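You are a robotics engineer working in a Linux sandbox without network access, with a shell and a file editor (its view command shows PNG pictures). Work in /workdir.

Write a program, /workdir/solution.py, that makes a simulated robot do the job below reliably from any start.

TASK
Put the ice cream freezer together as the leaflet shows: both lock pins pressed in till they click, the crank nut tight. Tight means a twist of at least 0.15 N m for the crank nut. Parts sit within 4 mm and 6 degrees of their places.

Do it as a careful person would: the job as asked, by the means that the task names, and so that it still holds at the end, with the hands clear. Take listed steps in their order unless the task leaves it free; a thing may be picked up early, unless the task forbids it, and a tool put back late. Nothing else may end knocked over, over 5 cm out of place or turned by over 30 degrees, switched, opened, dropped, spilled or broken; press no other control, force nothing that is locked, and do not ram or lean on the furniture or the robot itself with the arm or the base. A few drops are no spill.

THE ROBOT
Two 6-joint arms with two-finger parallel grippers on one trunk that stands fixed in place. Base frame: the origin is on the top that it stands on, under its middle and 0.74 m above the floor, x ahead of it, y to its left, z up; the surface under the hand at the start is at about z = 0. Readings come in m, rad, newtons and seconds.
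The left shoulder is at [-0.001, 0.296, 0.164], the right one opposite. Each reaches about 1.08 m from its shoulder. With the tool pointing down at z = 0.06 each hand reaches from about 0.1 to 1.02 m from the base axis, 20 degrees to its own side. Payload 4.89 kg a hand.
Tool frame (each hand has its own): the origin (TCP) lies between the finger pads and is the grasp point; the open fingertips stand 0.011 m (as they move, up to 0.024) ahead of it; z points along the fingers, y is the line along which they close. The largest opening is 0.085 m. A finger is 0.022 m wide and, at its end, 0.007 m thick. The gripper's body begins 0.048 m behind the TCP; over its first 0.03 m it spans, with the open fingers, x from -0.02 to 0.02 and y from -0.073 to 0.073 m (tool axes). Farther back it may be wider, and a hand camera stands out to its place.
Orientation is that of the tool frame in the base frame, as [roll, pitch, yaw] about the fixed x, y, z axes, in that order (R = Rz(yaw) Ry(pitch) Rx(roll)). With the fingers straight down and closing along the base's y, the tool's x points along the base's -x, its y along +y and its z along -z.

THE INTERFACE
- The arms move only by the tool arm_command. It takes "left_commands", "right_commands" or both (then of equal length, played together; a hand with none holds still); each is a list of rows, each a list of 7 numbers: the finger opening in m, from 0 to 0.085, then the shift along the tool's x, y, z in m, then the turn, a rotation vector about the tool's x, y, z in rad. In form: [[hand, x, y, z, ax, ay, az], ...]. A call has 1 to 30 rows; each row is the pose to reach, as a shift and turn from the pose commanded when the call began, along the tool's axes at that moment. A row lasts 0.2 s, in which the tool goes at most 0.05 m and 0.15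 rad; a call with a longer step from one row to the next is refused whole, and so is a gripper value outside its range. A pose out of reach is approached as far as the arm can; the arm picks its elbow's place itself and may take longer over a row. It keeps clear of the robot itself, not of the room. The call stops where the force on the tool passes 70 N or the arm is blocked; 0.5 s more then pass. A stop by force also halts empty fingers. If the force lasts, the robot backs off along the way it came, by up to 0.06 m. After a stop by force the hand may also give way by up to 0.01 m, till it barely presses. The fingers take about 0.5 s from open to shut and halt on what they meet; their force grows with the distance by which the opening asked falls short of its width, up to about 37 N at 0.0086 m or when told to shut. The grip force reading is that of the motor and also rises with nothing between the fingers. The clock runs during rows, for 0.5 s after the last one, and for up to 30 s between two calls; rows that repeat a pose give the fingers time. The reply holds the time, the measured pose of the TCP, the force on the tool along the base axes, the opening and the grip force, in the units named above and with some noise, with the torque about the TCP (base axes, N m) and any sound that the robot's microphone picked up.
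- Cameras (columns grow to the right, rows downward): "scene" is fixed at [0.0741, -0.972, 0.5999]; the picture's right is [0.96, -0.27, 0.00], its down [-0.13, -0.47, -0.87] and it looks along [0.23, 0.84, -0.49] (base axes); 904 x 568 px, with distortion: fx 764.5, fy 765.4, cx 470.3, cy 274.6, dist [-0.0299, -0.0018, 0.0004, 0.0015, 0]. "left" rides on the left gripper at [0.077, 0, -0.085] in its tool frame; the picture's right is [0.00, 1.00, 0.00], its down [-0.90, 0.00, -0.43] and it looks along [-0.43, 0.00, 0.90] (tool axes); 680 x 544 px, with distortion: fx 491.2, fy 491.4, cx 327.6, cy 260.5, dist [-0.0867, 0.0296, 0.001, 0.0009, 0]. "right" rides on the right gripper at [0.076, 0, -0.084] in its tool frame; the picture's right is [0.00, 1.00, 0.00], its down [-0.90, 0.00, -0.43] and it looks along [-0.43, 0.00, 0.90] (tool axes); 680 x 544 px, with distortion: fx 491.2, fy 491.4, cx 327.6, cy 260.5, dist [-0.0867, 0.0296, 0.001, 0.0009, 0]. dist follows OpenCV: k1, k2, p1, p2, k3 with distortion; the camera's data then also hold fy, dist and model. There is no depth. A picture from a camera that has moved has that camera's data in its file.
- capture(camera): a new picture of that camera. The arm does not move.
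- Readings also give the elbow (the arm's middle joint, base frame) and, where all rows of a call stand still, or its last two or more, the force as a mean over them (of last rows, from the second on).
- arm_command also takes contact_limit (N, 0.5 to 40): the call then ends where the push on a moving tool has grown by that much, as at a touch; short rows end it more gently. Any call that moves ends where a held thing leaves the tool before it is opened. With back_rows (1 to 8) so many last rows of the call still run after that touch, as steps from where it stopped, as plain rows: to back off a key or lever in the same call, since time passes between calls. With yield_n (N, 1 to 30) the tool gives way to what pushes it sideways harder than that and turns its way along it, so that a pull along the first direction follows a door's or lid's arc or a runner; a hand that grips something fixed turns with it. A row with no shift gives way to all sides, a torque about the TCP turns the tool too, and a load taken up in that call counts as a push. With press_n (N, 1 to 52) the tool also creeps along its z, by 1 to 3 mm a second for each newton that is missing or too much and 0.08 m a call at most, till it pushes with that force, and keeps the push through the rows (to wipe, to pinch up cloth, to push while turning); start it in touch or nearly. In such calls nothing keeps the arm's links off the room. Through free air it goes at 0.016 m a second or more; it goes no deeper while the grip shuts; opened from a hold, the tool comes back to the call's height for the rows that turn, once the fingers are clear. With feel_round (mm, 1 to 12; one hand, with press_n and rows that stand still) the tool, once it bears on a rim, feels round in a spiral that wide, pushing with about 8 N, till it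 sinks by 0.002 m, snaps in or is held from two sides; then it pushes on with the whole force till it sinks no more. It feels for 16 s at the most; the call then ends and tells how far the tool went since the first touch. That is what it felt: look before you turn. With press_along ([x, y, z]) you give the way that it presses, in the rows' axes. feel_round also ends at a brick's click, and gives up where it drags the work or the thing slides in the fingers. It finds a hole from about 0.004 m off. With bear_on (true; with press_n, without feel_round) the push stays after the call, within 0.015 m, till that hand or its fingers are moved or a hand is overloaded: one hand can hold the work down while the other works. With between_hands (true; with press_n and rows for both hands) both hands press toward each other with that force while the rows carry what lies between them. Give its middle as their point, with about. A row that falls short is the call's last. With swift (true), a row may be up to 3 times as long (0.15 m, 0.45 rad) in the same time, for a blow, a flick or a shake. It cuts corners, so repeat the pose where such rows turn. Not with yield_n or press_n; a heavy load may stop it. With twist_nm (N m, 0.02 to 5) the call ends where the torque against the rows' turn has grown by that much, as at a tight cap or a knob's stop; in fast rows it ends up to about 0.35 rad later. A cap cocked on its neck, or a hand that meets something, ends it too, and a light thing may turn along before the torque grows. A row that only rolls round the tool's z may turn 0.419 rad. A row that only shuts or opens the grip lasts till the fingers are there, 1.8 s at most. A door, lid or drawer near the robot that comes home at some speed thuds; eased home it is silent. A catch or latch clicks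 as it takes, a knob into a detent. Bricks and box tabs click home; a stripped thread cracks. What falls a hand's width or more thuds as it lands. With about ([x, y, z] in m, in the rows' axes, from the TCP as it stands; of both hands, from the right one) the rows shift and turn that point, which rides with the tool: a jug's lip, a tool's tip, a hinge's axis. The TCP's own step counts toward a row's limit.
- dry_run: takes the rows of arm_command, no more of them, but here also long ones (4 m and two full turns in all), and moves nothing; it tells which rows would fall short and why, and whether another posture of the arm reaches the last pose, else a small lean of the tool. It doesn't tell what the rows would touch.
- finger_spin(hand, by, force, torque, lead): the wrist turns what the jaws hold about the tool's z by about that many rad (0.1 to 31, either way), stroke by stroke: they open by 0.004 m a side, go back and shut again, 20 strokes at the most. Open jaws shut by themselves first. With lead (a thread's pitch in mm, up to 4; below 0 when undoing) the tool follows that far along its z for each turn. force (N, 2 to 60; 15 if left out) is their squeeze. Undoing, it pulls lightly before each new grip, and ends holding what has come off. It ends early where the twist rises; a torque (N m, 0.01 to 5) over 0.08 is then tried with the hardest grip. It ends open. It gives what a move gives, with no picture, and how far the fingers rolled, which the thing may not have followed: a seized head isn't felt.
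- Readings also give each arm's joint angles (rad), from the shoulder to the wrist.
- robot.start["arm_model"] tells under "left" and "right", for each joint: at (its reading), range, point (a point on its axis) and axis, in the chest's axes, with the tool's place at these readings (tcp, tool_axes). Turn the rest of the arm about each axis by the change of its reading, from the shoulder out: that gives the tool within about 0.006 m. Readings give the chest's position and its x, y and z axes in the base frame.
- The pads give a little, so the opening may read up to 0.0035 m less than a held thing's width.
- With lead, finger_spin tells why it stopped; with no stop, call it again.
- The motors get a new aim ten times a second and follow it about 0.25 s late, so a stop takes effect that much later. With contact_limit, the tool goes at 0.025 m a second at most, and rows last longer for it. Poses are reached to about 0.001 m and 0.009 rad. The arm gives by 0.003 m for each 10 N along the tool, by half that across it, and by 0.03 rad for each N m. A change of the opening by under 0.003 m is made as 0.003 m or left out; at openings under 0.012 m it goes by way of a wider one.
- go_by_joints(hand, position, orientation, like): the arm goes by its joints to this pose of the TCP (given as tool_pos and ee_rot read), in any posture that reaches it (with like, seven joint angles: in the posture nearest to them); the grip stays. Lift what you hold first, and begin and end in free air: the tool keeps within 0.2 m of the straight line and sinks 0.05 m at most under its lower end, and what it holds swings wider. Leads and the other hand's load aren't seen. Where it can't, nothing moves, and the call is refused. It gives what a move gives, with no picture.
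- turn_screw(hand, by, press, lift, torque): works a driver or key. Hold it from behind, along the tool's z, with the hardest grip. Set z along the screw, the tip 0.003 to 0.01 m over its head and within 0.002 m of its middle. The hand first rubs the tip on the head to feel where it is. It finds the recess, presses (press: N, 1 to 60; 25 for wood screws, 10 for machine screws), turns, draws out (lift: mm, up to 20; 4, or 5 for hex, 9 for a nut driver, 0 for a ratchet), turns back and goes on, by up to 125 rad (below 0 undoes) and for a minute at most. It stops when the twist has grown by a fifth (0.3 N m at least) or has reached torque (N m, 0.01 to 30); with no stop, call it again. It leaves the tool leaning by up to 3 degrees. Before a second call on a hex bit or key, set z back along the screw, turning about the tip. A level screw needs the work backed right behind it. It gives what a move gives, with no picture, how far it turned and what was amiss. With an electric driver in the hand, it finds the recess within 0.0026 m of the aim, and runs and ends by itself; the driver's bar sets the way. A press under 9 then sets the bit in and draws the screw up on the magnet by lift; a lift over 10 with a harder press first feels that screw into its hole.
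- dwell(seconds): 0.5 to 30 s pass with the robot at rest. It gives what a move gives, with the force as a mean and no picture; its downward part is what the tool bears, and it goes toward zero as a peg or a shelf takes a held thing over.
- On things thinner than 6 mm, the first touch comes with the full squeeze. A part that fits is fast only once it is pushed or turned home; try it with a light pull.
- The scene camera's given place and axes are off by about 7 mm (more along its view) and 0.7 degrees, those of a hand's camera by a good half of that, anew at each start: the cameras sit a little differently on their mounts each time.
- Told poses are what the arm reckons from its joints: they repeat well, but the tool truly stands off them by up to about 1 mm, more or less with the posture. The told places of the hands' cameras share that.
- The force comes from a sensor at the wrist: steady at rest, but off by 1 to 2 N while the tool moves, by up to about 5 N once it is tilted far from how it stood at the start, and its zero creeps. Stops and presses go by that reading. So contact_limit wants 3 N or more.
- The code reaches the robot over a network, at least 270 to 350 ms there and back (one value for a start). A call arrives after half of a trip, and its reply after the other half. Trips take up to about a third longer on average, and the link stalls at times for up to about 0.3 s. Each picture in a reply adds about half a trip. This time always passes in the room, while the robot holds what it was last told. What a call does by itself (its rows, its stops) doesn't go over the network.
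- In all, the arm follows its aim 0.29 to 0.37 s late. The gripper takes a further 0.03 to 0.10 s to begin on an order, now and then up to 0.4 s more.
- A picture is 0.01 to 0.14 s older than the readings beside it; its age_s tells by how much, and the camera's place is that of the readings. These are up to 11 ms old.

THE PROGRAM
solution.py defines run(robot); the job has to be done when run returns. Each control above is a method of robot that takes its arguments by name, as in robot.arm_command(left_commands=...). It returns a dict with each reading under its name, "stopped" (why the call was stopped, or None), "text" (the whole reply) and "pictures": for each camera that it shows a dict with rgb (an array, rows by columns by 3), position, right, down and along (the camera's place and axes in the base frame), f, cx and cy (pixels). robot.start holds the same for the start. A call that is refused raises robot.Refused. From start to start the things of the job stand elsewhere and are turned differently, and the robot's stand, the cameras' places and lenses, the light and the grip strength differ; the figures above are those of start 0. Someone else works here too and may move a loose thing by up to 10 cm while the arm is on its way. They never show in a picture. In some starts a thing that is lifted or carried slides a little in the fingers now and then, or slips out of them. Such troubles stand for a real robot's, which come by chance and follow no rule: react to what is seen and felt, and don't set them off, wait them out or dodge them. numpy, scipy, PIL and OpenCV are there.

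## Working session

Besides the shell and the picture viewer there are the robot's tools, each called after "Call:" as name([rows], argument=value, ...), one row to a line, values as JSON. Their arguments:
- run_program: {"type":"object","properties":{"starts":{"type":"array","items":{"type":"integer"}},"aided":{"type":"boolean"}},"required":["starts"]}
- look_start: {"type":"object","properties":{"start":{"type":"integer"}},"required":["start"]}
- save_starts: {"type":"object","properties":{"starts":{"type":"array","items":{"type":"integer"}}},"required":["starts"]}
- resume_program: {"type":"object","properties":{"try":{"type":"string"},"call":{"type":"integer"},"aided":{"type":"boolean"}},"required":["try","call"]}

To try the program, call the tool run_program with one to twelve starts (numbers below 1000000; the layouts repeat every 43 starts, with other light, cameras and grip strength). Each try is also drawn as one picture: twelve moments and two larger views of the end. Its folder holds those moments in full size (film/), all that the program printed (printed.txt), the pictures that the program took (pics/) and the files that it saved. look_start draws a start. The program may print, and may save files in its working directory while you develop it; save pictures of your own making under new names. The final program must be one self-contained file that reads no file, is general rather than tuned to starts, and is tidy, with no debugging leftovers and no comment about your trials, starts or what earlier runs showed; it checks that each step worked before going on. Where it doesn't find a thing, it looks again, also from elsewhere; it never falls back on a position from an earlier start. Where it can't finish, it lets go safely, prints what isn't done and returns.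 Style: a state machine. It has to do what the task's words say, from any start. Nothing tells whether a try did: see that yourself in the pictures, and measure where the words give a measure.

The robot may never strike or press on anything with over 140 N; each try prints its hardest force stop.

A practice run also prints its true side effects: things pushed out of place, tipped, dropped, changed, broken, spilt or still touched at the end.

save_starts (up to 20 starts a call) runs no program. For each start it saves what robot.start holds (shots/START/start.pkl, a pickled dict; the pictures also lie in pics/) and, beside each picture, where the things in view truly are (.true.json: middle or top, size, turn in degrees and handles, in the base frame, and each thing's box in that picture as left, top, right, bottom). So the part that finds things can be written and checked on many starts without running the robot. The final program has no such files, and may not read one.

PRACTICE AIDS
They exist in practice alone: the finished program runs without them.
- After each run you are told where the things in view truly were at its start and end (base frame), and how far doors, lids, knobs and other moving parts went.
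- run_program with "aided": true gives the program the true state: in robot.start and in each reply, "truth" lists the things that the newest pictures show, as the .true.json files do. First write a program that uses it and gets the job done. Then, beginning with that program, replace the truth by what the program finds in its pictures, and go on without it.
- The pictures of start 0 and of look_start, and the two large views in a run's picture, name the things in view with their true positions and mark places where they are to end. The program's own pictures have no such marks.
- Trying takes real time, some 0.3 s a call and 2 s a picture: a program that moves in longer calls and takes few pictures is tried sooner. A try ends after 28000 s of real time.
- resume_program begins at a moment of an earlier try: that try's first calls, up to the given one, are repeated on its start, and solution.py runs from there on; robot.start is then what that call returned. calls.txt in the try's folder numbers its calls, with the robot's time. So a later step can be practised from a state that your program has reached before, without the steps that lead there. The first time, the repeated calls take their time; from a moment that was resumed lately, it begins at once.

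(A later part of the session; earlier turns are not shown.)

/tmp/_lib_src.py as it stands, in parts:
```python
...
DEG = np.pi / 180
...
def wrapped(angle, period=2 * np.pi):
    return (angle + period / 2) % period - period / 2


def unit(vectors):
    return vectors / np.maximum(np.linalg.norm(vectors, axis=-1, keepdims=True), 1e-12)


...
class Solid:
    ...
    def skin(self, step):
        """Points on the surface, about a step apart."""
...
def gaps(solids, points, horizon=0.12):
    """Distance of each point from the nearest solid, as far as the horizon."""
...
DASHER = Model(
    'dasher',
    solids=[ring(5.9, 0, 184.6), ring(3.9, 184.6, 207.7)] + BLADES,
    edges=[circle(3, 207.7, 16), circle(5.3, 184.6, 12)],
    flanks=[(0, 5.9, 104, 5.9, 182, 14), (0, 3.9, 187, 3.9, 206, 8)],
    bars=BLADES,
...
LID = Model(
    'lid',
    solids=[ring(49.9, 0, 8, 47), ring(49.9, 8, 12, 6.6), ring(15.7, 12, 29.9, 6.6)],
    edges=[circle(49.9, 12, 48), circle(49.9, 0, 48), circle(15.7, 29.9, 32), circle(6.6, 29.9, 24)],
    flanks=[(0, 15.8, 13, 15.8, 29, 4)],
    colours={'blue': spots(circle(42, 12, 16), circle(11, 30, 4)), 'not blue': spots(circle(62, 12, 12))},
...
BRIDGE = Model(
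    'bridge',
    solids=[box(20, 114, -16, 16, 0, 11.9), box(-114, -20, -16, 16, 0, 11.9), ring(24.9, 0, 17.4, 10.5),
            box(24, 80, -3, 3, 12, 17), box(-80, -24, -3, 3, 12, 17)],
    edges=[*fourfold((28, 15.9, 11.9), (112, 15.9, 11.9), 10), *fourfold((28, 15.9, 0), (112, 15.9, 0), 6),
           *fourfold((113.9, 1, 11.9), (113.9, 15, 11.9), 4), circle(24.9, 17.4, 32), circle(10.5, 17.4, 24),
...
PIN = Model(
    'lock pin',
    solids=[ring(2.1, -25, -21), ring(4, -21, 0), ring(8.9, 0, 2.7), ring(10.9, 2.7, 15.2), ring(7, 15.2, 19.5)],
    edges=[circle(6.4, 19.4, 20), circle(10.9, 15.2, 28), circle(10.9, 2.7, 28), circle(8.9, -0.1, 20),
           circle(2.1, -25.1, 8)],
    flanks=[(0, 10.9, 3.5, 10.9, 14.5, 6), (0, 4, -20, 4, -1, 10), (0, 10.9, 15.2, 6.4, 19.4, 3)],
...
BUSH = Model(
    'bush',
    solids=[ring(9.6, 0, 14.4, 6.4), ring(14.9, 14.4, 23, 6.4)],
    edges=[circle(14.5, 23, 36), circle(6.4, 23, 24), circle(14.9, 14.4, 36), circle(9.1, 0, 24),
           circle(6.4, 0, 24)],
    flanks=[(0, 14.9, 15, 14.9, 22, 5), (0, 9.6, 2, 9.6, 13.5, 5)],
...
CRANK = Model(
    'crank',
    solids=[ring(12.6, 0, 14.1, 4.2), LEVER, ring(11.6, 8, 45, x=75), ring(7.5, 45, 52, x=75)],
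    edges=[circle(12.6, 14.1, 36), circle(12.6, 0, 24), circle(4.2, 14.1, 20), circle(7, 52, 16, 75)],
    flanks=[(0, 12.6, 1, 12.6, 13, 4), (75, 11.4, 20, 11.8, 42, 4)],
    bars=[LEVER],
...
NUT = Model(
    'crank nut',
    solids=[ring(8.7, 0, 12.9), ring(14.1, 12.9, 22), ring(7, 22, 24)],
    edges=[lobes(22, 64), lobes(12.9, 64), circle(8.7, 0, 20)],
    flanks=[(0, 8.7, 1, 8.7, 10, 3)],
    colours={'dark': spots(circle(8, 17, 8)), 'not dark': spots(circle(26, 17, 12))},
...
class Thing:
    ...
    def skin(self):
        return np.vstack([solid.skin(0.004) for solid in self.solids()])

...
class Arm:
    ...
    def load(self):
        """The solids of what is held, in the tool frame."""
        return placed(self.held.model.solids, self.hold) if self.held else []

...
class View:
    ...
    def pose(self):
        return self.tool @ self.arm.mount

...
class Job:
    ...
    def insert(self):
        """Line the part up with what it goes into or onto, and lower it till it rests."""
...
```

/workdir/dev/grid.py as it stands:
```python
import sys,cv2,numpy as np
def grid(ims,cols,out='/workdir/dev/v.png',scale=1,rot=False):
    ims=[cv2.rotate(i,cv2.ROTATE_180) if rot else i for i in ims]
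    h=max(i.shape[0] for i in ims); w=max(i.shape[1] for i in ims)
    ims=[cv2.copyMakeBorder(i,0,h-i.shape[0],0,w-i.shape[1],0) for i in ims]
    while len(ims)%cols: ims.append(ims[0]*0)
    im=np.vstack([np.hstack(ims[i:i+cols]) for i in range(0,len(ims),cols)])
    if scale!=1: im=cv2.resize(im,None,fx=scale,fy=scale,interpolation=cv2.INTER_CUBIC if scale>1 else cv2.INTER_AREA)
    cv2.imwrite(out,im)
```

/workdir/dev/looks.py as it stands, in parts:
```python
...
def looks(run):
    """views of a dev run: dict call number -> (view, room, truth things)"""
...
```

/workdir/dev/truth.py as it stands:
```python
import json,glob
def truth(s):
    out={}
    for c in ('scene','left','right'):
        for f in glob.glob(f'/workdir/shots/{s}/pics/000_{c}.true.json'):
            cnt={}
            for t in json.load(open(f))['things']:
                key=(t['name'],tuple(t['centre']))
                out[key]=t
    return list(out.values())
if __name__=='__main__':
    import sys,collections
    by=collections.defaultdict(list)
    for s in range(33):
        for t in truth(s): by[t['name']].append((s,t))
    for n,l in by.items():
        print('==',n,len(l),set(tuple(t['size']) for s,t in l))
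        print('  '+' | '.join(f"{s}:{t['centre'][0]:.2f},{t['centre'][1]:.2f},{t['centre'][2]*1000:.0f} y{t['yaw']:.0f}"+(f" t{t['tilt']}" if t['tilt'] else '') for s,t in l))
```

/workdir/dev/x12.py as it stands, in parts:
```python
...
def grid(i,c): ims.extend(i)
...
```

View /workdir/runs/036_start23/film.png

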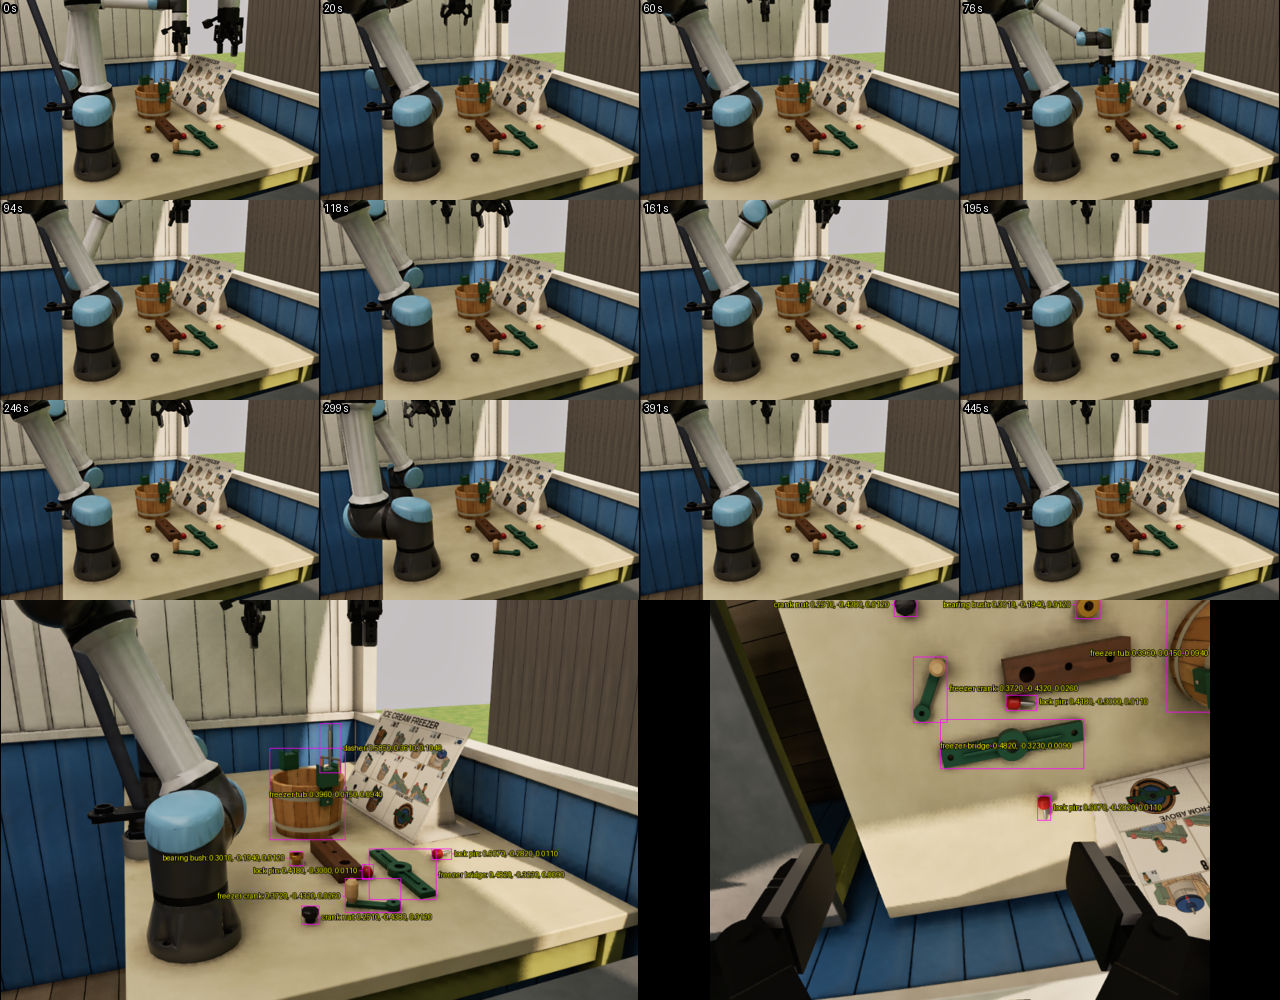

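```bash
cd /workdir && export OMP_NUM_THREADS=1 OPENBLAS_NUM_THREADS=1 && cat > dev/x26.py <<'EOF'
import sys; sys.path.insert(0,'/workdir/dev')
from looks import *
V=looks('036_start23'); print({n:(v.arm.name[0],v.pose[:3,3].round(2).tolist()) for n,v in V.items() if n<99})
ns=[n for n in V if 30<n<99]
L={l['n']:l for l in pickle.load(open('/workdir/runs/036_start23/looks.pkl','rb'))[1]}
print([t for t in L[ns[1]]['truth'] if 'can'==t['name'][-3:]])
grid([V[n].image[...,::-1].astype(np.uint8) for n in ns[:4]],2)
EOF
python dev/x26.py; sed -n 36,44p runs/036_start23/calls.txt
```

```text
{7: ('l', [0.54, 0.22, 0.56]), 10: ('l', [0.36, 0.38, 0.56]), 13: ('l', [0.33, 0.1, 0.56]), 18: ('r', [0.54, -0.22, 0.57]), 21: ('r', [0.36, -0.38, 0.57]), 24: ('r', [0.33, -0.1, 0.57]), 29: ('l', [0.43, 0.27, 0.43]), 33: ('l', [0.35, 0.25, 0.29]), 51: ('l', [0.54, 0.22, 0.56]), 54: ('l', [0.36, 0.38, 0.56]), 57: ('l', [0.33, 0.1, 0.56]), 62: ('r', [0.54, -0.22, 0.57]), 65: ('r', [0.36, -0.38, 0.57]), 68: ('r', [0.33, -0.1, 0.57]), 73: ('l', [0.16, 0.1, 0.56]), 76: ('l', [0.24, 0.52, 0.56]), 79: ('l', [0.62, 0.46, 0.56]), 82: ('l', [0.56, 0.12, 0.55]), 87: ('r', [0.16, -0.1, 0.57]), 90: ('r', [0.24, -0.52, 0.57]), 93: ('r', [0.62, -0.46, 0.57]), 96: ('r', [0.45, -0.0, 0.56])}
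[{'name': 'cream can', 'centre': [0.452, 0.181, 0.046], 'size': [0.092, 0.092, 0.128], 'yaw': -12.0, 'tilt': 90, 'foot_top_z': [-0.003, 0.095]}]
36 70.1 s dry_run
37 74.2 s arm_command
38 75.5 s arm_command
39 76.9 s arm_command
40 78.4 s arm_command
41 78.7 s dry_run
42 81.1 s arm_command
43 81.5 s dry_run
44 83.5 s arm_command
```

View /workdir/dev/v.png

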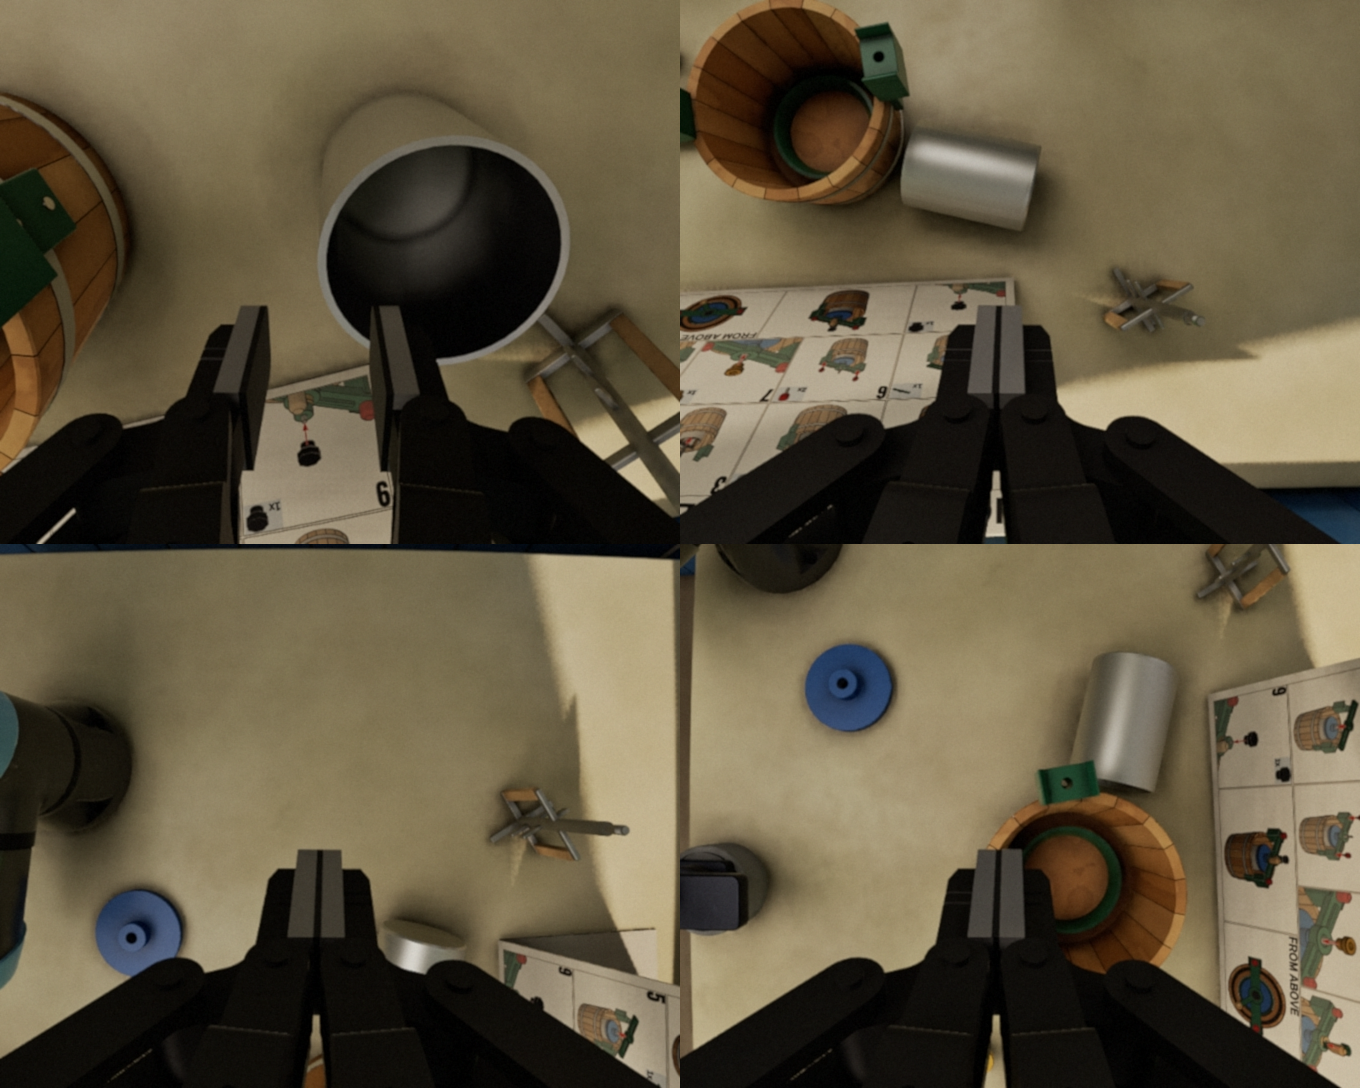

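```bash
cd /workdir && for f in $(grep -l "left the tool" runs/*/printed.txt); do echo "== $f"; grep -B7 -A3 "left the tool" $f | cut -c1-210 | head -24; done; ls runs | tr '\n' ' '
```

```text
== runs/009_start25/printed.txt
STOP stopped in row 9 (left hand): the force on the tool changed by as much as was asked; the commanded pose now lies on the row's line, as far along as the tool got
down | pos [0.3667 0.0866 0.2518] F [-0.2, -0.7, 0.1] T [0.13, 0.01, 0.01] w 0.0 stop stopped in row 9 (left hand): the force on the tool changed by as much as was asked; the commanded pose now lies on the row'
dwell | pos [0.3667 0.0865 0.2518] F [0.1, -0.9, -0.8] T [0.14, 0.02, 0.0] w 0.0 stop None {'time_s': 95.2}
   truth cream can [([0.366, 0.085, 0.08], 146.0, 0, [0.016, 0.144])]
   truth dasher [([0.367, 0.085, 0.124], -97.0, 0, [0.02, 0.228])]
   truth can lid [([0.234, 0.296, 0.015], 80.0, 0, [0.0, 0.03])]
grip | pos [ 0.4991 -0.2053  0.0281] F [-0.8, -0.4, 0.7] T [0.06, -0.09, 0.01] w 0.05 stop None {'time_s': 115.2, "right joints allow a turn about the tool's z of": [1.571, -4.363]}
STOP stopped in row 10 (right hand): the held thing left the tool; the commanded pose is now the measured one
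above | pos [0.3671 0.0855 0.2649] F [0.1, 0.0, 0.5] T [0.0, 0.03, 0.03] w 0.0 stop None {'time_s': 124.1, "right joints allow a turn about the tool's z of": [0.698, -5.236]}
STOP stopped in row 7 (right hand): the force on the tool changed by as much as was asked; the commanded pose now lies on the row's line, as far along as the tool got
down | pos [0.3671 0.0856 0.2517] F [-0.2, 0.0, 1.5] T [0.0, -0.03, 0.02] w 0.0 stop stopped in row 7 (right hand): the force on the tool changed by as much as was asked; the commanded pose now lies on the row'
== runs/010_start25/printed.txt
STOP stopped in row 20 (left hand): the force on the tool changed by as much as was asked; the 
down | pos [0.3677 0.0856 0.2517] F [0.6, -1.5, 0.5] T [0.23, 0.14, 0.0] w 0.0 stop stopped in row 20 (left hand): the force on the tool changed by as muc {'time_s': 90.4}
dwell | pos [0.3677 0.0856 0.2517] F [0.7, -1.4, -0.2] T [0.21, 0.11, 0.0] w 0.0 stop  {'time_s': 91.7}
   truth cream can [([0.366, 0.086, 0.08], 146.0, 0, [0.016, 0.144])]
   truth dasher [([0.366, 0.087, 0.124], -93.0, 0, [0.02, 0.228])]
   truth can lid [([0.234, 0.296, 0.015], 80.0, 0, [0.0, 0.03])]
grip | pos [ 0.4992 -0.2046  0.029 ] F [0.3, 0.6, 0.3] T [-0.06, 0.04, 0.06] w 0.05 stop  {'time_s': 111.2}
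STOP stopped in row 10 (right hand): the held thing left the tool; the commanded pose is now th
time_s: 115.5
left_tool_pos: [0.399, 0.4501, 0.4198]
left_ee_rot: [3.138, 0.002, 1.944]
--
right_finger_force: 29.4
right_joint angles: [0.18, -0.035, 0.0, 1.415, 1.381, 1.573, 1.452]
right_elbow: [0.0439, -0.416, 0.589]
right joints allow a turn about the tool's z of: [1.571, -4.363]
chest position: [0.0001, 0.0, 0.164]
chest axes: [[1.0, 0.0, 0.0], [0.0, 1.0, 0.0], [0.0, 0.0, 1.0]]
heard: thud
stopped in row 10 (right hand): the held thing left the tool; the commanded pose is now the measured one
time_s: 117.3
left_tool_pos: [0.399, 0.4501, 0.4198]
left_ee_rot: [3.138, 0.002, 1.944]
== runs/012_start25/printed.txt
STOP stopped in row 5 (right hand): the held thing left the tool; the commanded pose is now the
fast | pos [ 0.4988 -0.2048  0.195 ] F [-0.2, 0.0, -0.5] T [0.02, -0.02, 0.0] w 0.0 stop stopped in row 5 (right hand): the held thing left the tool; the comma {'time_s': 145.8}
== runs/013_start25/printed.txt
   truth freezer bridge [([0.499, -0.205, 0.009], -73.0, 0, [0.0, 0.018])]
0.028 0.02 35.5 0.05
lift | pos [ 0.4991 -0.2046  0.3001] F [0.0, 0.3, -5.2] T [-0.01, 0.02, -0.02] w 0.05 stop  {'time_s': 67.4}
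STOP stopped in row 8 (right hand): the force on the tool changed by as much as was asked; the 
down | pos [ 0.4985 -0.2051  0.0278] F [0.5, 0.7, -2.4] T [-0.09, 0.07, 0.03] w 0.05 stop stopped in row 8 (right hand): the force on the tool changed by as muc {'time_s': 73.7}
   truth freezer bridge [([0.498, -0.205, 0.009], -73.0, 0, [0.0, 0.018])]
0.028 0.04 36.3 0.05
STOP stopped in row 5 (right hand): the held thing left the tool; the commanded pose is now the
lift | pos [ 0.4977 -0.2037  0.2082] F [0.1, 0.4, -0.1] T [-0.06, 0.02, -0.01] w 0.0 stop stopped in row 5 (right hand): the held thing left the tool; the comma {'time_s': 92.2}
   truth freezer bridge [([0.501, -0.204, 0.009], -73.0, 0, [0.0, 0.018])]
0.0235 0.04 36.2 0.05
lift | pos [ 0.5005 -0.2037  0.2999] F [0.2, 0.2, -5.0] T [-0.01, 0.01, -0.02] w 0.05 stop  {'time_s': 107.7}
STOP stopped in row 7 (right hand): the force on the tool changed by as much as was asked; the 
down | pos [ 0.5007 -0.2042  0.0308] F [0.5, 0.2, -2.6] T [-0.04, 0.01, 0.03] w 0.05 stop stopped in row 7 (right hand): the force on the tool changed by as muc {'time_s': 113.4}
   truth freezer bridge [([0.501, -0.204, 0.009], -75.0, 0, [0.0, 0.018])]
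0.028 0.04 35.5 0.05
STOP stopped in row 7 (right hand): the held thing left the tool; the commanded pose is now the
lift | pos [ 0.5011 -0.2037  0.2998] F [0.3, -0.2, 0.0] T [0.05, 0.08, 0.0] w 0.0 stop stopped in row 7 (right hand): the held thing left the tool; the comma {'time_s': 132.4, 'heard': 'thud'}
== runs/036_start23/printed.txt
[survey #0-26 t44 cpu16] 
[choose #26-26 t44 cpu0] cream can l 0>0 c0.5 at [0.43  0.269 0.   ]
   #29 confirm  can:(-1.2,0.3,-0.2) t0.0/0 0.91/96
   #33 confirm  can:(-0.9,-0.1,-0.6) t0.0/0 0.74/95
   #42 l {} z197.0 F[0.7, 0.7, -0.4] Tz-0.03 w0.0  row 9 (left hand): the held thing left the tool; the commanded pose is now the measu
[pick #26-42 t81 cpu0] 
PICK: the cream can slipped out of the fingers
[recover #42-46 t86 cpu0] 
002_start1 004_start0 005_start0 006_start8 007_start16 007_start31 007_start5 008_start10 009_start25 010_start25 011_start25 012_start25 013_start111 013_start25 013_start68 014_start25 015_start68 016_start68 017_start68 018_start68 019_start68 020_start68 021_start68 022_start3 023_start0 023_start20 023_start9 024_start0 024_start1 024_start14 024_start17 024_start19 024_start2 024_start20 024_start23 024_start24 024_start4 024_start6 024_start9 025_start2 026_start3 026_start68 027_start3 028_start3 028_start68 029_start3 030_start3 031_start3 032_start68 033_start68 034_start68 035_start20 035_start4 036_start17 036_start20 036_start23 
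```

```bash
cd /workdir && export OMP_NUM_THREADS=1 OPENBLAS_NUM_THREADS=1 && cat > dev/x30.py <<'EOF'
import sys; sys.path.insert(0,'/workdir/dev')
from data import *
from scipy.spatial import ConvexHull
rng=np.random.default_rng(0)
for m in (DASHER,CRANK,NUT,LID,BRIDGE,PIN,BUSH):
    sk=np.vstack([s.skin(.002) for s in m.solids]); P=rng.uniform(sk.min(0),sk.max(0),(400000,3)); c=P[gaps(m.solids,P)<0].mean(0)
    H=ConvexHull(sk); V=sk[H.vertices]
    U=unit(rng.normal(size=(3000,3))); h=lambda U:(-(V-c)@U.T).max(0)   # U: up in the thing's frame
    for k in range(400):
        low=V[(-(V-c)@U.T).argmax(0)]-c; g=-low-U*(-low*U).sum(1)[:,None]; U=unit(U-unit(g)*.02*(1-k/400))
    out={}
    for u in U:
        tilt=np.arccos(u[2])/DEG; roll=np.arctan2(u[1],-u[0])/DEG
        key=(round(tilt/2)*2, 0 if m.period<1 or tilt<3 or tilt>177 else round(wrapped(roll*DEG,m.period)/DEG/3)*3)
        out.setdefault(key,[]).append(-(V@u).min())
    print(m.name,(c*1e3).round(1),[(k,round(np.mean(v)*1e3,1),len(v)*100//3000) for k,v in sorted(out.items()) if len(v)>15])
EOF
python dev/x30.py | sed 's/np.float64//g'
```

```text
dasher [-0.1  0.1 65.2] [((0, 0), (0.0), 5), ((90, 0), (41.0), 4), ((100, -90), (41.9), 1), ((100, -60), (38.2), 39), ((100, 60), (38.2), 38), ((100, 72), (40.9), 0), ((100, 84), (42.0), 0), ((100, 90), (41.9), 2)]
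crank [52.8  0.  17.3] [((0, 0), (0.1), 12), ((90, -90), (12.6), 32), ((90, 90), (12.6), 33), ((154, -180), (18.1), 0), ((154, -168), (18.2), 0), ((154, 168), (18.2), 0)]
crank nut [-0.  -0.  13.9] [((0, 0), (0.0), 7), ((68, 0), (8.0), 39), ((90, 0), (14.1), 28), ((180, 0), (24.0), 24)]
lid [ 0.1 -0.1 11.7] [((0, 0), (0.0), 37), ((180, 0), (29.9), 62)]
bridge [ 0.1 -0.   7. ] [((0, 0), (0.0), 40), ((90, -87), (24.9), 9), ((90, 0), (114.0), 0), ((90, 87), (24.9), 11), ((180, 0), (17.4), 37)]
lock pin [0.  0.  5.9] [((90, 0), (10.9), 82), ((132, 0), (18.2), 12), ((180, 0), (19.5), 5)]
bush [-0.  0. 15.] [((0, 0), (0.0), 7), ((70, 0), (9.0), 41), ((90, 0), (14.9), 26), ((180, 0), (23.0), 24)]
```

```bash
cd /workdir && wc -l src/*.py && cat build.sh && cat src/a_geometry.py src/b_parts.py
```

```text
  210 src/a_geometry.py
  212 src/b_parts.py
  175 src/c_arm.py
  241 src/d_motion.py
  159 src/e_vision.py
  133 src/f_search.py
  296 src/g_plan.py
  553 src/h_job.py
 1979 total
#!/bin/sh
cd /workdir && cat src/[a-z]_*.py > solution.py
[ "$1" = dev ] && cat dev/debug.py >> solution.py
python -m pyflakes solution.py 2>/dev/null; python -m py_compile solution.py
"""Assemble the ice cream freezer with two arms and their hand cameras.

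The parts are known as simple solids with edges and colours. These models are
matched to pictures, both on the table and in the fingers, and they also serve
to keep the arms clear of everything. The job itself is the state machine in
the class Job. Lengths are in metres, except in the part models (millimetres).
"""
import copy
import itertools
from dataclasses import dataclass, field, replace
from enum import Enum
from functools import cached_property

import cv2
import numpy as np
from scipy import ndimage
from scipy.sparse.csgraph import dijkstra
from scipy.spatial.transform import Rotation

MM = 1e-3
DEG = np.pi / 180
UP = np.array([0.0, 0.0, 1.0])


class Trouble(Exception):
    """A step did not go as it should."""


class NoWay(Trouble):
    """An arm cannot get to where it should."""


class Lost(Trouble):
    """A thing is not where it should be."""


# --------------------------------------------------------------------- frames

def frame(position=(0, 0, 0), turn=(0, 0, 0)):
    """A 4 x 4 pose from a position and a rotation vector."""
    pose = np.eye(4)
    pose[:3, :3] = cv2.Rodrigues(np.array(turn, float))[0]
    pose[:3, 3] = position
    return pose


def shift(x=0.0, y=0.0, z=0.0):
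    return frame((x, y, z))


def yawed(angle):
    return frame(turn=(0, 0, angle))


def pitched(angle):
    return frame(turn=(0, angle, 0))


def inverse(pose):
    return np.linalg.inv(pose)


def mapped(pose, points):
    """Points given in a frame, as seen from outside it."""
    return np.asarray(points) @ pose[:3, :3].T + pose[:3, 3]


def turn_of(pose):
    return Rotation.from_matrix(pose[:3, :3]).as_rotvec()


def heading(pose):
    """The turn of a pose about the vertical, read from its y axis."""
    return np.arctan2(-pose[0, 1], pose[1, 1])


def lean(pose):
    """The angle between a pose's z axis and the vertical."""
    return np.arccos(np.clip(pose[2, 2], -1, 1))


def wrapped(angle, period=2 * np.pi):
    return (angle + period / 2) % period - period / 2


def unit(vectors):
    return vectors / np.maximum(np.linalg.norm(vectors, axis=-1, keepdims=True), 1e-12)


def ramp(value, zero, one):
    return np.clip((value - zero) / (one - zero), 0, 1)


def blend(first, last, share):
    """The pose a share of the way along the straight line between two poses."""
    step = inverse(first) @ last
    return first @ frame(step[:3, 3] * share, turn_of(step) * share)


HAND_DOWN = pitched(np.pi)


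# --------------------------------------------------------------------- solids

@dataclass(eq=False)
class Solid:
    """A box with these half sizes or, with a hole radius, a ring about its z axis."""
    pose: np.ndarray
    half: np.ndarray
    hole: float = None

    def placed(self, pose):
        return Solid(pose @ self.pose, self.half, self.hole)

    def local(self, points):
        return (points - self.pose[:3, 3]) @ self.pose[:3, :3]

    def distance(self, points):
        """Signed distance of points from the surface."""
        p = self.local(points)
        if self.hole is None:
            excess = np.abs(p) - self.half
        else:
            radius = np.hypot(p[:, 0], p[:, 1])
            across = radius - self.half[0]
            if self.hole:
                across = np.maximum(across, self.hole - radius)
            excess = np.stack([across, np.abs(p[:, 2]) - self.half[2]], 1)
        return np.linalg.norm(np.maximum(excess, 0), axis=1) + np.minimum(excess.max(1), 0)

    def hides(self, eye, points):
        """Which points the solid hides from the eye; grazing rays pass."""
        start = self.local(eye)
        way = self.local(points) - start
        way[np.abs(way) < 1e-9] = 1e-9
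        half = self.half - 0.3 * MM
        ends = np.stack([(-half - start) / way, (half - start) / way])
        near = np.maximum(ends.min(0).max(1), 0)
        far = np.minimum(ends.max(0).min(1), 1 - 1.2 * MM / np.linalg.norm(way, axis=1))
        if self.hole is None:
            return near < far
        closest = -(way[:, :2] @ start[:2]) / (way[:, :2] ** 2).sum(1)
        least, first, last = (np.linalg.norm(start[:2] + way[:, :2] * t[:, None], axis=1)
                              for t in (np.clip(closest, near, far), near, far))
        return (near < far) & (least < half[0]) & (np.maximum(first, last) > self.hole + 0.3 * MM)

    def skin(self, step):
        """Points on the surface, about a step apart."""
        x, y, z = (np.linspace(-h, h, int(np.ceil(2 * h / step)) + 1) for h in self.half)
        if self.hole is None:
            points = np.stack(np.meshgrid(x, y, z), -1).reshape(-1, 3)
            points = points[(np.abs(points) > self.half - 1e-9).any(1)]
        else:
            angles = np.linspace(0, 2 * np.pi, max(12, 3 * len(x)), endpoint=False)
            points = np.array([(self.half[0] * np.cos(a), self.half[0] * np.sin(a), h)
                               for a in angles for h in z])
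        return mapped(self.pose, points)


def box(x0, x1, y0, y1, z0, z1):
    """A box between these bounds (mm)."""
    low, high = np.array([x0, y0, z0]) * MM, np.array([x1, y1, z1]) * MM
    return Solid(frame((low + high) / 2), np.abs(high - low) / 2)


def ring(radius, z0, z1, hole=0, x=0):
    """An upright cylinder, perhaps with a bore (mm)."""
    return Solid(shift(x * MM, 0, (z0 + z1) / 2 * MM),
                 np.array([radius, radius, (z1 - z0) / 2]) * MM, hole * MM)


def rod(start, end, radius):
    """A cylinder between two points (m)."""
    start, end = np.asarray(start, float), np.asarray(end, float)
    way = unit(end - start)
    axis = np.cross(UP, way) + (1e-9, 0, 0)
    pose = frame((start + end) / 2, unit(axis) * np.arccos(np.clip(way[2], -1, 1)))
    return Solid(pose, np.array([radius, radius, np.linalg.norm(end - start) / 2]), 0.0)


def placed(solids, pose):
    return [solid.placed(pose) for solid in solids]


def gaps(solids, points, horizon=0.12):
    """Distance of each point from the nearest solid, as far as the horizon."""
    flat = points.reshape(-1, 3)
    result = np.full(len(flat), horizon)
    low, high = flat.min(0) - horizon, flat.max(0) + horizon
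    for solid in solids:
        middle, reach = solid.pose[:3, 3], np.abs(solid.pose[:3, :3]) @ solid.half
        if (middle + reach > low).all() and (middle - reach < high).all():
            near = np.flatnonzero((np.abs(flat - middle) < reach + horizon).all(1))
            result[near] = np.minimum(result[near], solid.distance(flat[near]))
    return result.reshape(points.shape[:-1])


def hidden(solids, eye, points):
    """Which points lie behind any of the solids, seen from the eye."""
    result = np.zeros(len(points), bool)
    sight = unit(points - eye)
    for solid in solids:
        way = solid.pose[:3, 3] - eye
        spare = way @ way - solid.half @ solid.half
        near = np.flatnonzero(~result & (sight @ way > (np.sqrt(spare) if spare > 0 else -np.inf)))
        if len(near):
            result[near] = solid.hides(eye, points[near])
    return result


# ---------------------------------------------------------------- part models

def circle(radius, z, count, x=0, y=0):
    """Points and tangents of a level circle (mm)."""
    angles = (np.arange(count) + 0.5) * 2 * np.pi / count
    cos, sin, zero = np.cos(angles), np.sin(angles), np.zeros(count)
    points = np.stack([x + radius * cos, y + radius * sin, z + zero], 1)
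    return points * MM, np.stack([-sin, cos, zero], 1)


def line(start, end, count):
    """Points and tangents of a straight edge (mm)."""
    start, end = np.array(start, float), np.array(end, float)
    shares = (np.arange(count)[:, None] + 0.5) / count
    return (start + (end - start) * shares) * MM, np.tile(unit(end - start), (count, 1))


def fourfold(start, end, count):
    """A straight edge with its mirror images in x and y."""
    signs = [np.array([x, y, 1]) for x in (1, -1) for y in (1, -1)]
    return [line(sign * start, sign * end, count) for sign in signs]


def lobes(z, count):
    """The outline of the nut's knob with its eight lobes."""
    def at(angles):
        radius = 14.4 - 0.52 * np.cos(8 * angles)
        return np.stack([radius * np.cos(angles), radius * np.sin(angles), z + 0 * angles], 1) * MM
    angles = (np.arange(count) + 0.5) * 2 * np.pi / count
    return at(angles), unit(at(angles + 0.01) - at(angles - 0.01))


def silhouette(bar, eye, rounding=0.8 * MM):
    """Points and tangents of the outline that an unturned box with rounded edges shows to the eye."""
    middle, half = bar.pose[:3, 3], bar.half - rounding
    points, tangents = [np.empty((0, 3))], [np.empty((0, 3))]
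    for axis, signs in itertools.product(range(3), itertools.product((1, -1), repeat=2)):
        outward, tangent = np.insert(signs, axis, 0), np.eye(3)[axis]
        sight = eye - middle - outward * half
        if np.delete(sight * outward, axis).prod() < 0:
            normal = unit(np.cross(tangent, sight))
            count = int(np.sqrt(half[axis] / MM) * 1.3)
            along = (2 * np.arange(count)[:, None] + 1 - count) / count * half[axis] * tangent
            points.append(middle + outward * half + np.sign(normal @ outward) * rounding * normal + along)
            tangents.append(np.tile(tangent, (count, 1)))
    return np.vstack(points), np.vstack(tangents)


def spots(*curves):
    return np.vstack([points for points, _ in curves])


@dataclass(eq=False)
class Model:
    """What a kind of thing looks like, in its own frame with z up from its foot."""
    name: str
    solids: list
    edges: list                                  # sharp edges
    colours: dict                                # points that show each colour
    flanks: list = field(default_factory=list)   # round walls: x, r0, z0, r1, z1, count
    bars: list = field(default_factory=list)     # boxes with rounded edges
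    period: float = 2 * np.pi                    # its symmetry about z; 0 if round
    rests: tuple = ((0, 0),)                     # ways to lie: lean (degrees), height (mm)

    @cached_property
    def radius(self):
        return np.linalg.norm(self.outline(UP)[0][:, :2], axis=1).max()

    @staticmethod
    def resting(tilt, height):
        return shift(z=height * MM) @ pitched(tilt * DEG)

    def outline(self, eye):
        """Points and tangents of the edges, with the outlines of flanks and bars as seen from the eye."""
        curves = self.edges + [silhouette(bar, eye) for bar in self.bars]
        for x, r0, z0, r1, z1, count in self.flanks:
            dx, dy, dz = eye / MM - (x, 0, z0)
            cosine = (r0 + (r1 - r0) / (z1 - z0) * dz) / max(np.hypot(dx, dy), 1e-6)
            if abs(cosine) < 0.9:
                for angle in np.arctan2(dy, dx) + np.arccos(cosine) * np.array([1, -1]):
                    cos, sin = np.cos(angle), np.sin(angle)
                    curves.append(line((x + r0 * cos, r0 * sin, z0),
                                       (x + r1 * cos, r1 * sin, z1), count))
        return np.vstack([c[0] for c in curves]), np.vstack([c[1] for c in curves])


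TUB = Model(
    'tub',
    solids=[ring(83, 0, 16), ring(86, 16, 55, 74), ring(90, 55, 100, 78), ring(93.2, 100, 134.8, 82)]
    + [part for s in (1, -1) for part in (
        box(86 * s, 113.8 * s, -21, 21, 132, 175.7), box(88 * s, 99 * s, -12, 12, 85, 132),
        box(86 * s, 114 * s, 17, 21.7, 176, 186.4), box(86 * s, 114 * s, -21.7, -17, 176, 186.4))],
    edges=[circle(93.2, 134.8, 48), circle(83.7, 134.8, 48), circle(4.5, 175.7, 16, 100),
           circle(4.5, 175.7, 16, -100), *fourfold((113.8, 1, 175.7), (113.8, 15, 175.7), 4),
           *fourfold((86, 1, 175.7), (86, 15, 175.7), 4), *fourfold((88, 21.7, 186.4), (112, 21.7, 186.4), 6)],
    colours={'wood': spots(circle(88.5, 135, 28))[[1, 2, 3, 5, 8, 10, 11, 12, 15, 16, 17, 19, 22, 24, 25, 26]],
             'green': spots(*fourfold((90, 10, 176), (110, 10, 176), 3))},
    period=np.pi)

CAN = Model(
    'cream can',
    solids=[ring(45.9, 0, 4), ring(45.9, 4, 128, 42.7)],
    edges=[circle(45.9, 128, 48), circle(42.7, 128, 48)],
    flanks=[(0, 45.9, 10, 45.9, 120, 8)],
    colours={'edged': spots(circle(44.5, 128, 24)), 'not edged': spots(circle(28, 128, 8), circle(62, 128, 8))},
    period=0)

BLADES = [box(-41, 41, -3.3, 3.3, 0, 9.8), box(-3.3, 3.3, -40.8, 40.8, 0, 9.8),
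          box(-1.9, 1.9, -27.7, 27.7, 28.5, 37.5), box(-1.9, 1.9, -27.7, 27.7, 60.5, 69.8),
          box(29, 41, -3.2, 3.2, 9, 91.5), box(-41, -29, -3.2, 3.2, 9, 91.5), box(-39.7, 39.7, -2.6, 2.6, 92.3, 99.7)]

DASHER = Model(
    'dasher',
    solids=[ring(5.9, 0, 184.6), ring(3.9, 184.6, 207.7)] + BLADES,
    edges=[circle(3, 207.7, 16), circle(5.3, 184.6, 12)],
    flanks=[(0, 5.9, 104, 5.9, 182, 14), (0, 3.9, 187, 3.9, 206, 8)],
    bars=BLADES,
    colours={'edged': spots(line((0, 0, 100), (0, 0, 205), 6), line((-40, 0, 96), (40, 0, 96), 6),
                            line((0, -28, 66), (0, 28, 66), 4), line((0, -41, 7), (0, 41, 7), 4)),
             'not edged': spots(circle(30, 190, 8), circle(68, 50, 8))},
    period=np.pi)

LID = Model(
    'lid',
    solids=[ring(49.9, 0, 8, 47), ring(49.9, 8, 12, 6.6), ring(15.7, 12, 29.9, 6.6)],
    edges=[circle(49.9, 12, 48), circle(49.9, 0, 48), circle(15.7, 29.9, 32), circle(6.6, 29.9, 24)],
    flanks=[(0, 15.8, 13, 15.8, 29, 4)],
    colours={'blue': spots(circle(42, 12, 16), circle(11, 30, 4)), 'not blue': spots(circle(62, 12, 12))},
    period=0)

BRIDGE = Model(
    'bridge',
    solids=[box(20, 114, -16, 16, 0, 11.9), box(-114, -20, -16, 16, 0, 11.9), ring(24.9, 0, 17.4, 10.5),
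            box(24, 80, -3, 3, 12, 17), box(-80, -24, -3, 3, 12, 17)],
    edges=[*fourfold((28, 15.9, 11.9), (112, 15.9, 11.9), 10), *fourfold((28, 15.9, 0), (112, 15.9, 0), 6),
           *fourfold((113.9, 1, 11.9), (113.9, 15, 11.9), 4), circle(24.9, 17.4, 32), circle(10.5, 17.4, 24),
           circle(5.2, 11.9, 16, 100), circle(5.2, 11.9, 16, -100)],
    colours={'green': spots(*fourfold((25, 10, 12), (112, 10, 12), 5), circle(19, 18, 8))},
    period=np.pi)

PIN = Model(
    'lock pin',
    solids=[ring(2.1, -25, -21), ring(4, -21, 0), ring(8.9, 0, 2.7), ring(10.9, 2.7, 15.2), ring(7, 15.2, 19.5)],
    edges=[circle(6.4, 19.4, 20), circle(10.9, 15.2, 28), circle(10.9, 2.7, 28), circle(8.9, -0.1, 20),
           circle(2.1, -25.1, 8)],
    flanks=[(0, 10.9, 3.5, 10.9, 14.5, 6), (0, 4, -20, 4, -1, 10), (0, 10.9, 15.2, 6.4, 19.4, 3)],
    colours={'red': spots(circle(6, 5, 4), circle(6, 14, 4))},
    period=0, rests=((90, 11),))

BUSH = Model(
    'bush',
    solids=[ring(9.6, 0, 14.4, 6.4), ring(14.9, 14.4, 23, 6.4)],
    edges=[circle(14.5, 23, 36), circle(6.4, 23, 24), circle(14.9, 14.4, 36), circle(9.1, 0, 24),
           circle(6.4, 0, 24)],
    flanks=[(0, 14.9, 15, 14.9, 22, 5), (0, 9.6, 2, 9.6, 13.5, 5)],
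    colours={'brass': spots(circle(10, 15, 12)), 'not brass': spots(circle(28, 15, 12))},
    period=0, rests=((0, 0), (180, 23), (69, 8.7), (90, 15)))

LEVER = box(10, 85, -7.8, 7.8, 0.3, 8.3)

CRANK = Model(
    'crank',
    solids=[ring(12.6, 0, 14.1, 4.2), LEVER, ring(11.6, 8, 45, x=75), ring(7.5, 45, 52, x=75)],
    edges=[circle(12.6, 14.1, 36), circle(12.6, 0, 24), circle(4.2, 14.1, 20), circle(7, 52, 16, 75)],
    flanks=[(0, 12.6, 1, 12.6, 13, 4), (75, 11.4, 20, 11.8, 42, 4)],
    bars=[LEVER],
    colours={'green': spots(circle(9, 12, 6), line((15, 0, 6), (55, 0, 6), 6)),
             'not green': spots(circle(4, 45, 4, 75), circle(4, 8, 2, -22))})

NUT = Model(
    'crank nut',
    solids=[ring(8.7, 0, 12.9), ring(14.1, 12.9, 22), ring(7, 22, 24)],
    edges=[lobes(22, 64), lobes(12.9, 64), circle(8.7, 0, 20)],
    flanks=[(0, 8.7, 1, 8.7, 10, 3)],
    colours={'dark': spots(circle(8, 17, 8)), 'not dark': spots(circle(26, 17, 12))},
    period=np.pi / 4)

HOLDER = Model(
    'pin holder',
    solids=[box(-90, 90, -25, 25, 0, 30)],
    edges=[*fourfold((2, 25, 30), (88, 25, 30), 8), *fourfold((90, 2, 30), (90, 23, 30), 4),
           *fourfold((2, 25, 0), (88, 25, 0), 4), circle(5.5, 30, 16)],
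    colours={'brown': spots(*fourfold((0, 19, 30), (95, 19, 30), 5))},
    period=np.pi)


def on_panel(across, up):
    """A point of the leaflet's slanted face, from its lower edge's middle (mm)."""
    return across, -97 + up * np.cos(61 * DEG), 3 + up * np.sin(61 * DEG)


LEAFLET = Model(
    'leaflet',
    solids=[box(-210, 210, 0, 306, -8, 0).placed(frame(np.array(on_panel(0, 0)) * MM, (61 * DEG, 0, 0))),
            box(-210, 210, -60, 97, 0, 4), box(-150, 150, 20, 97, 0, 150)],
    edges=[*(line(on_panel(x, 5), on_panel(x, 300), 20) for x in (-209.5, 209.5)),
           *(line(on_panel(-195, up), on_panel(195, up), 24) for up in (1.5, 98, 186, 274)),
           *(line(on_panel(x, 102), on_panel(x, 270), 12) for x in (-100, 0, 100)),
           *(line(on_panel(x, 14), on_panel(x, 94), 6) for x in (-100, 50))],
    colours={'edged': MM * np.array([on_panel(*place) for place in (
                 (-25, 50), (125, 50), (-150, 55), (-50, 128), (50, 128), (150, 128), (-50, 220), (50, 220),
                 *((across, 6) for across in range(-180, 181, 60)))]),
             'not edged': MM * np.array([on_panel(*place) for place in (
                 (-78, 50), (27, 50), (68, 30), (185, 30), (-13, 155), (18, 155), (-13, 225), (118, 250))])})

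FINGERS = Model(
    'open fingers',
    solids=[],
    edges=[edge for y in (-42.55, 42.55) for edge in (
        line((10.9, y * 1.035, 7.86), (10.9, y, 7.86), 4), line((8, y, 11.2), (-8, y, 11.2), 10),
        line((-10.9, y, 6), (-10.9, y, -23), 16))],
    colours={})
```

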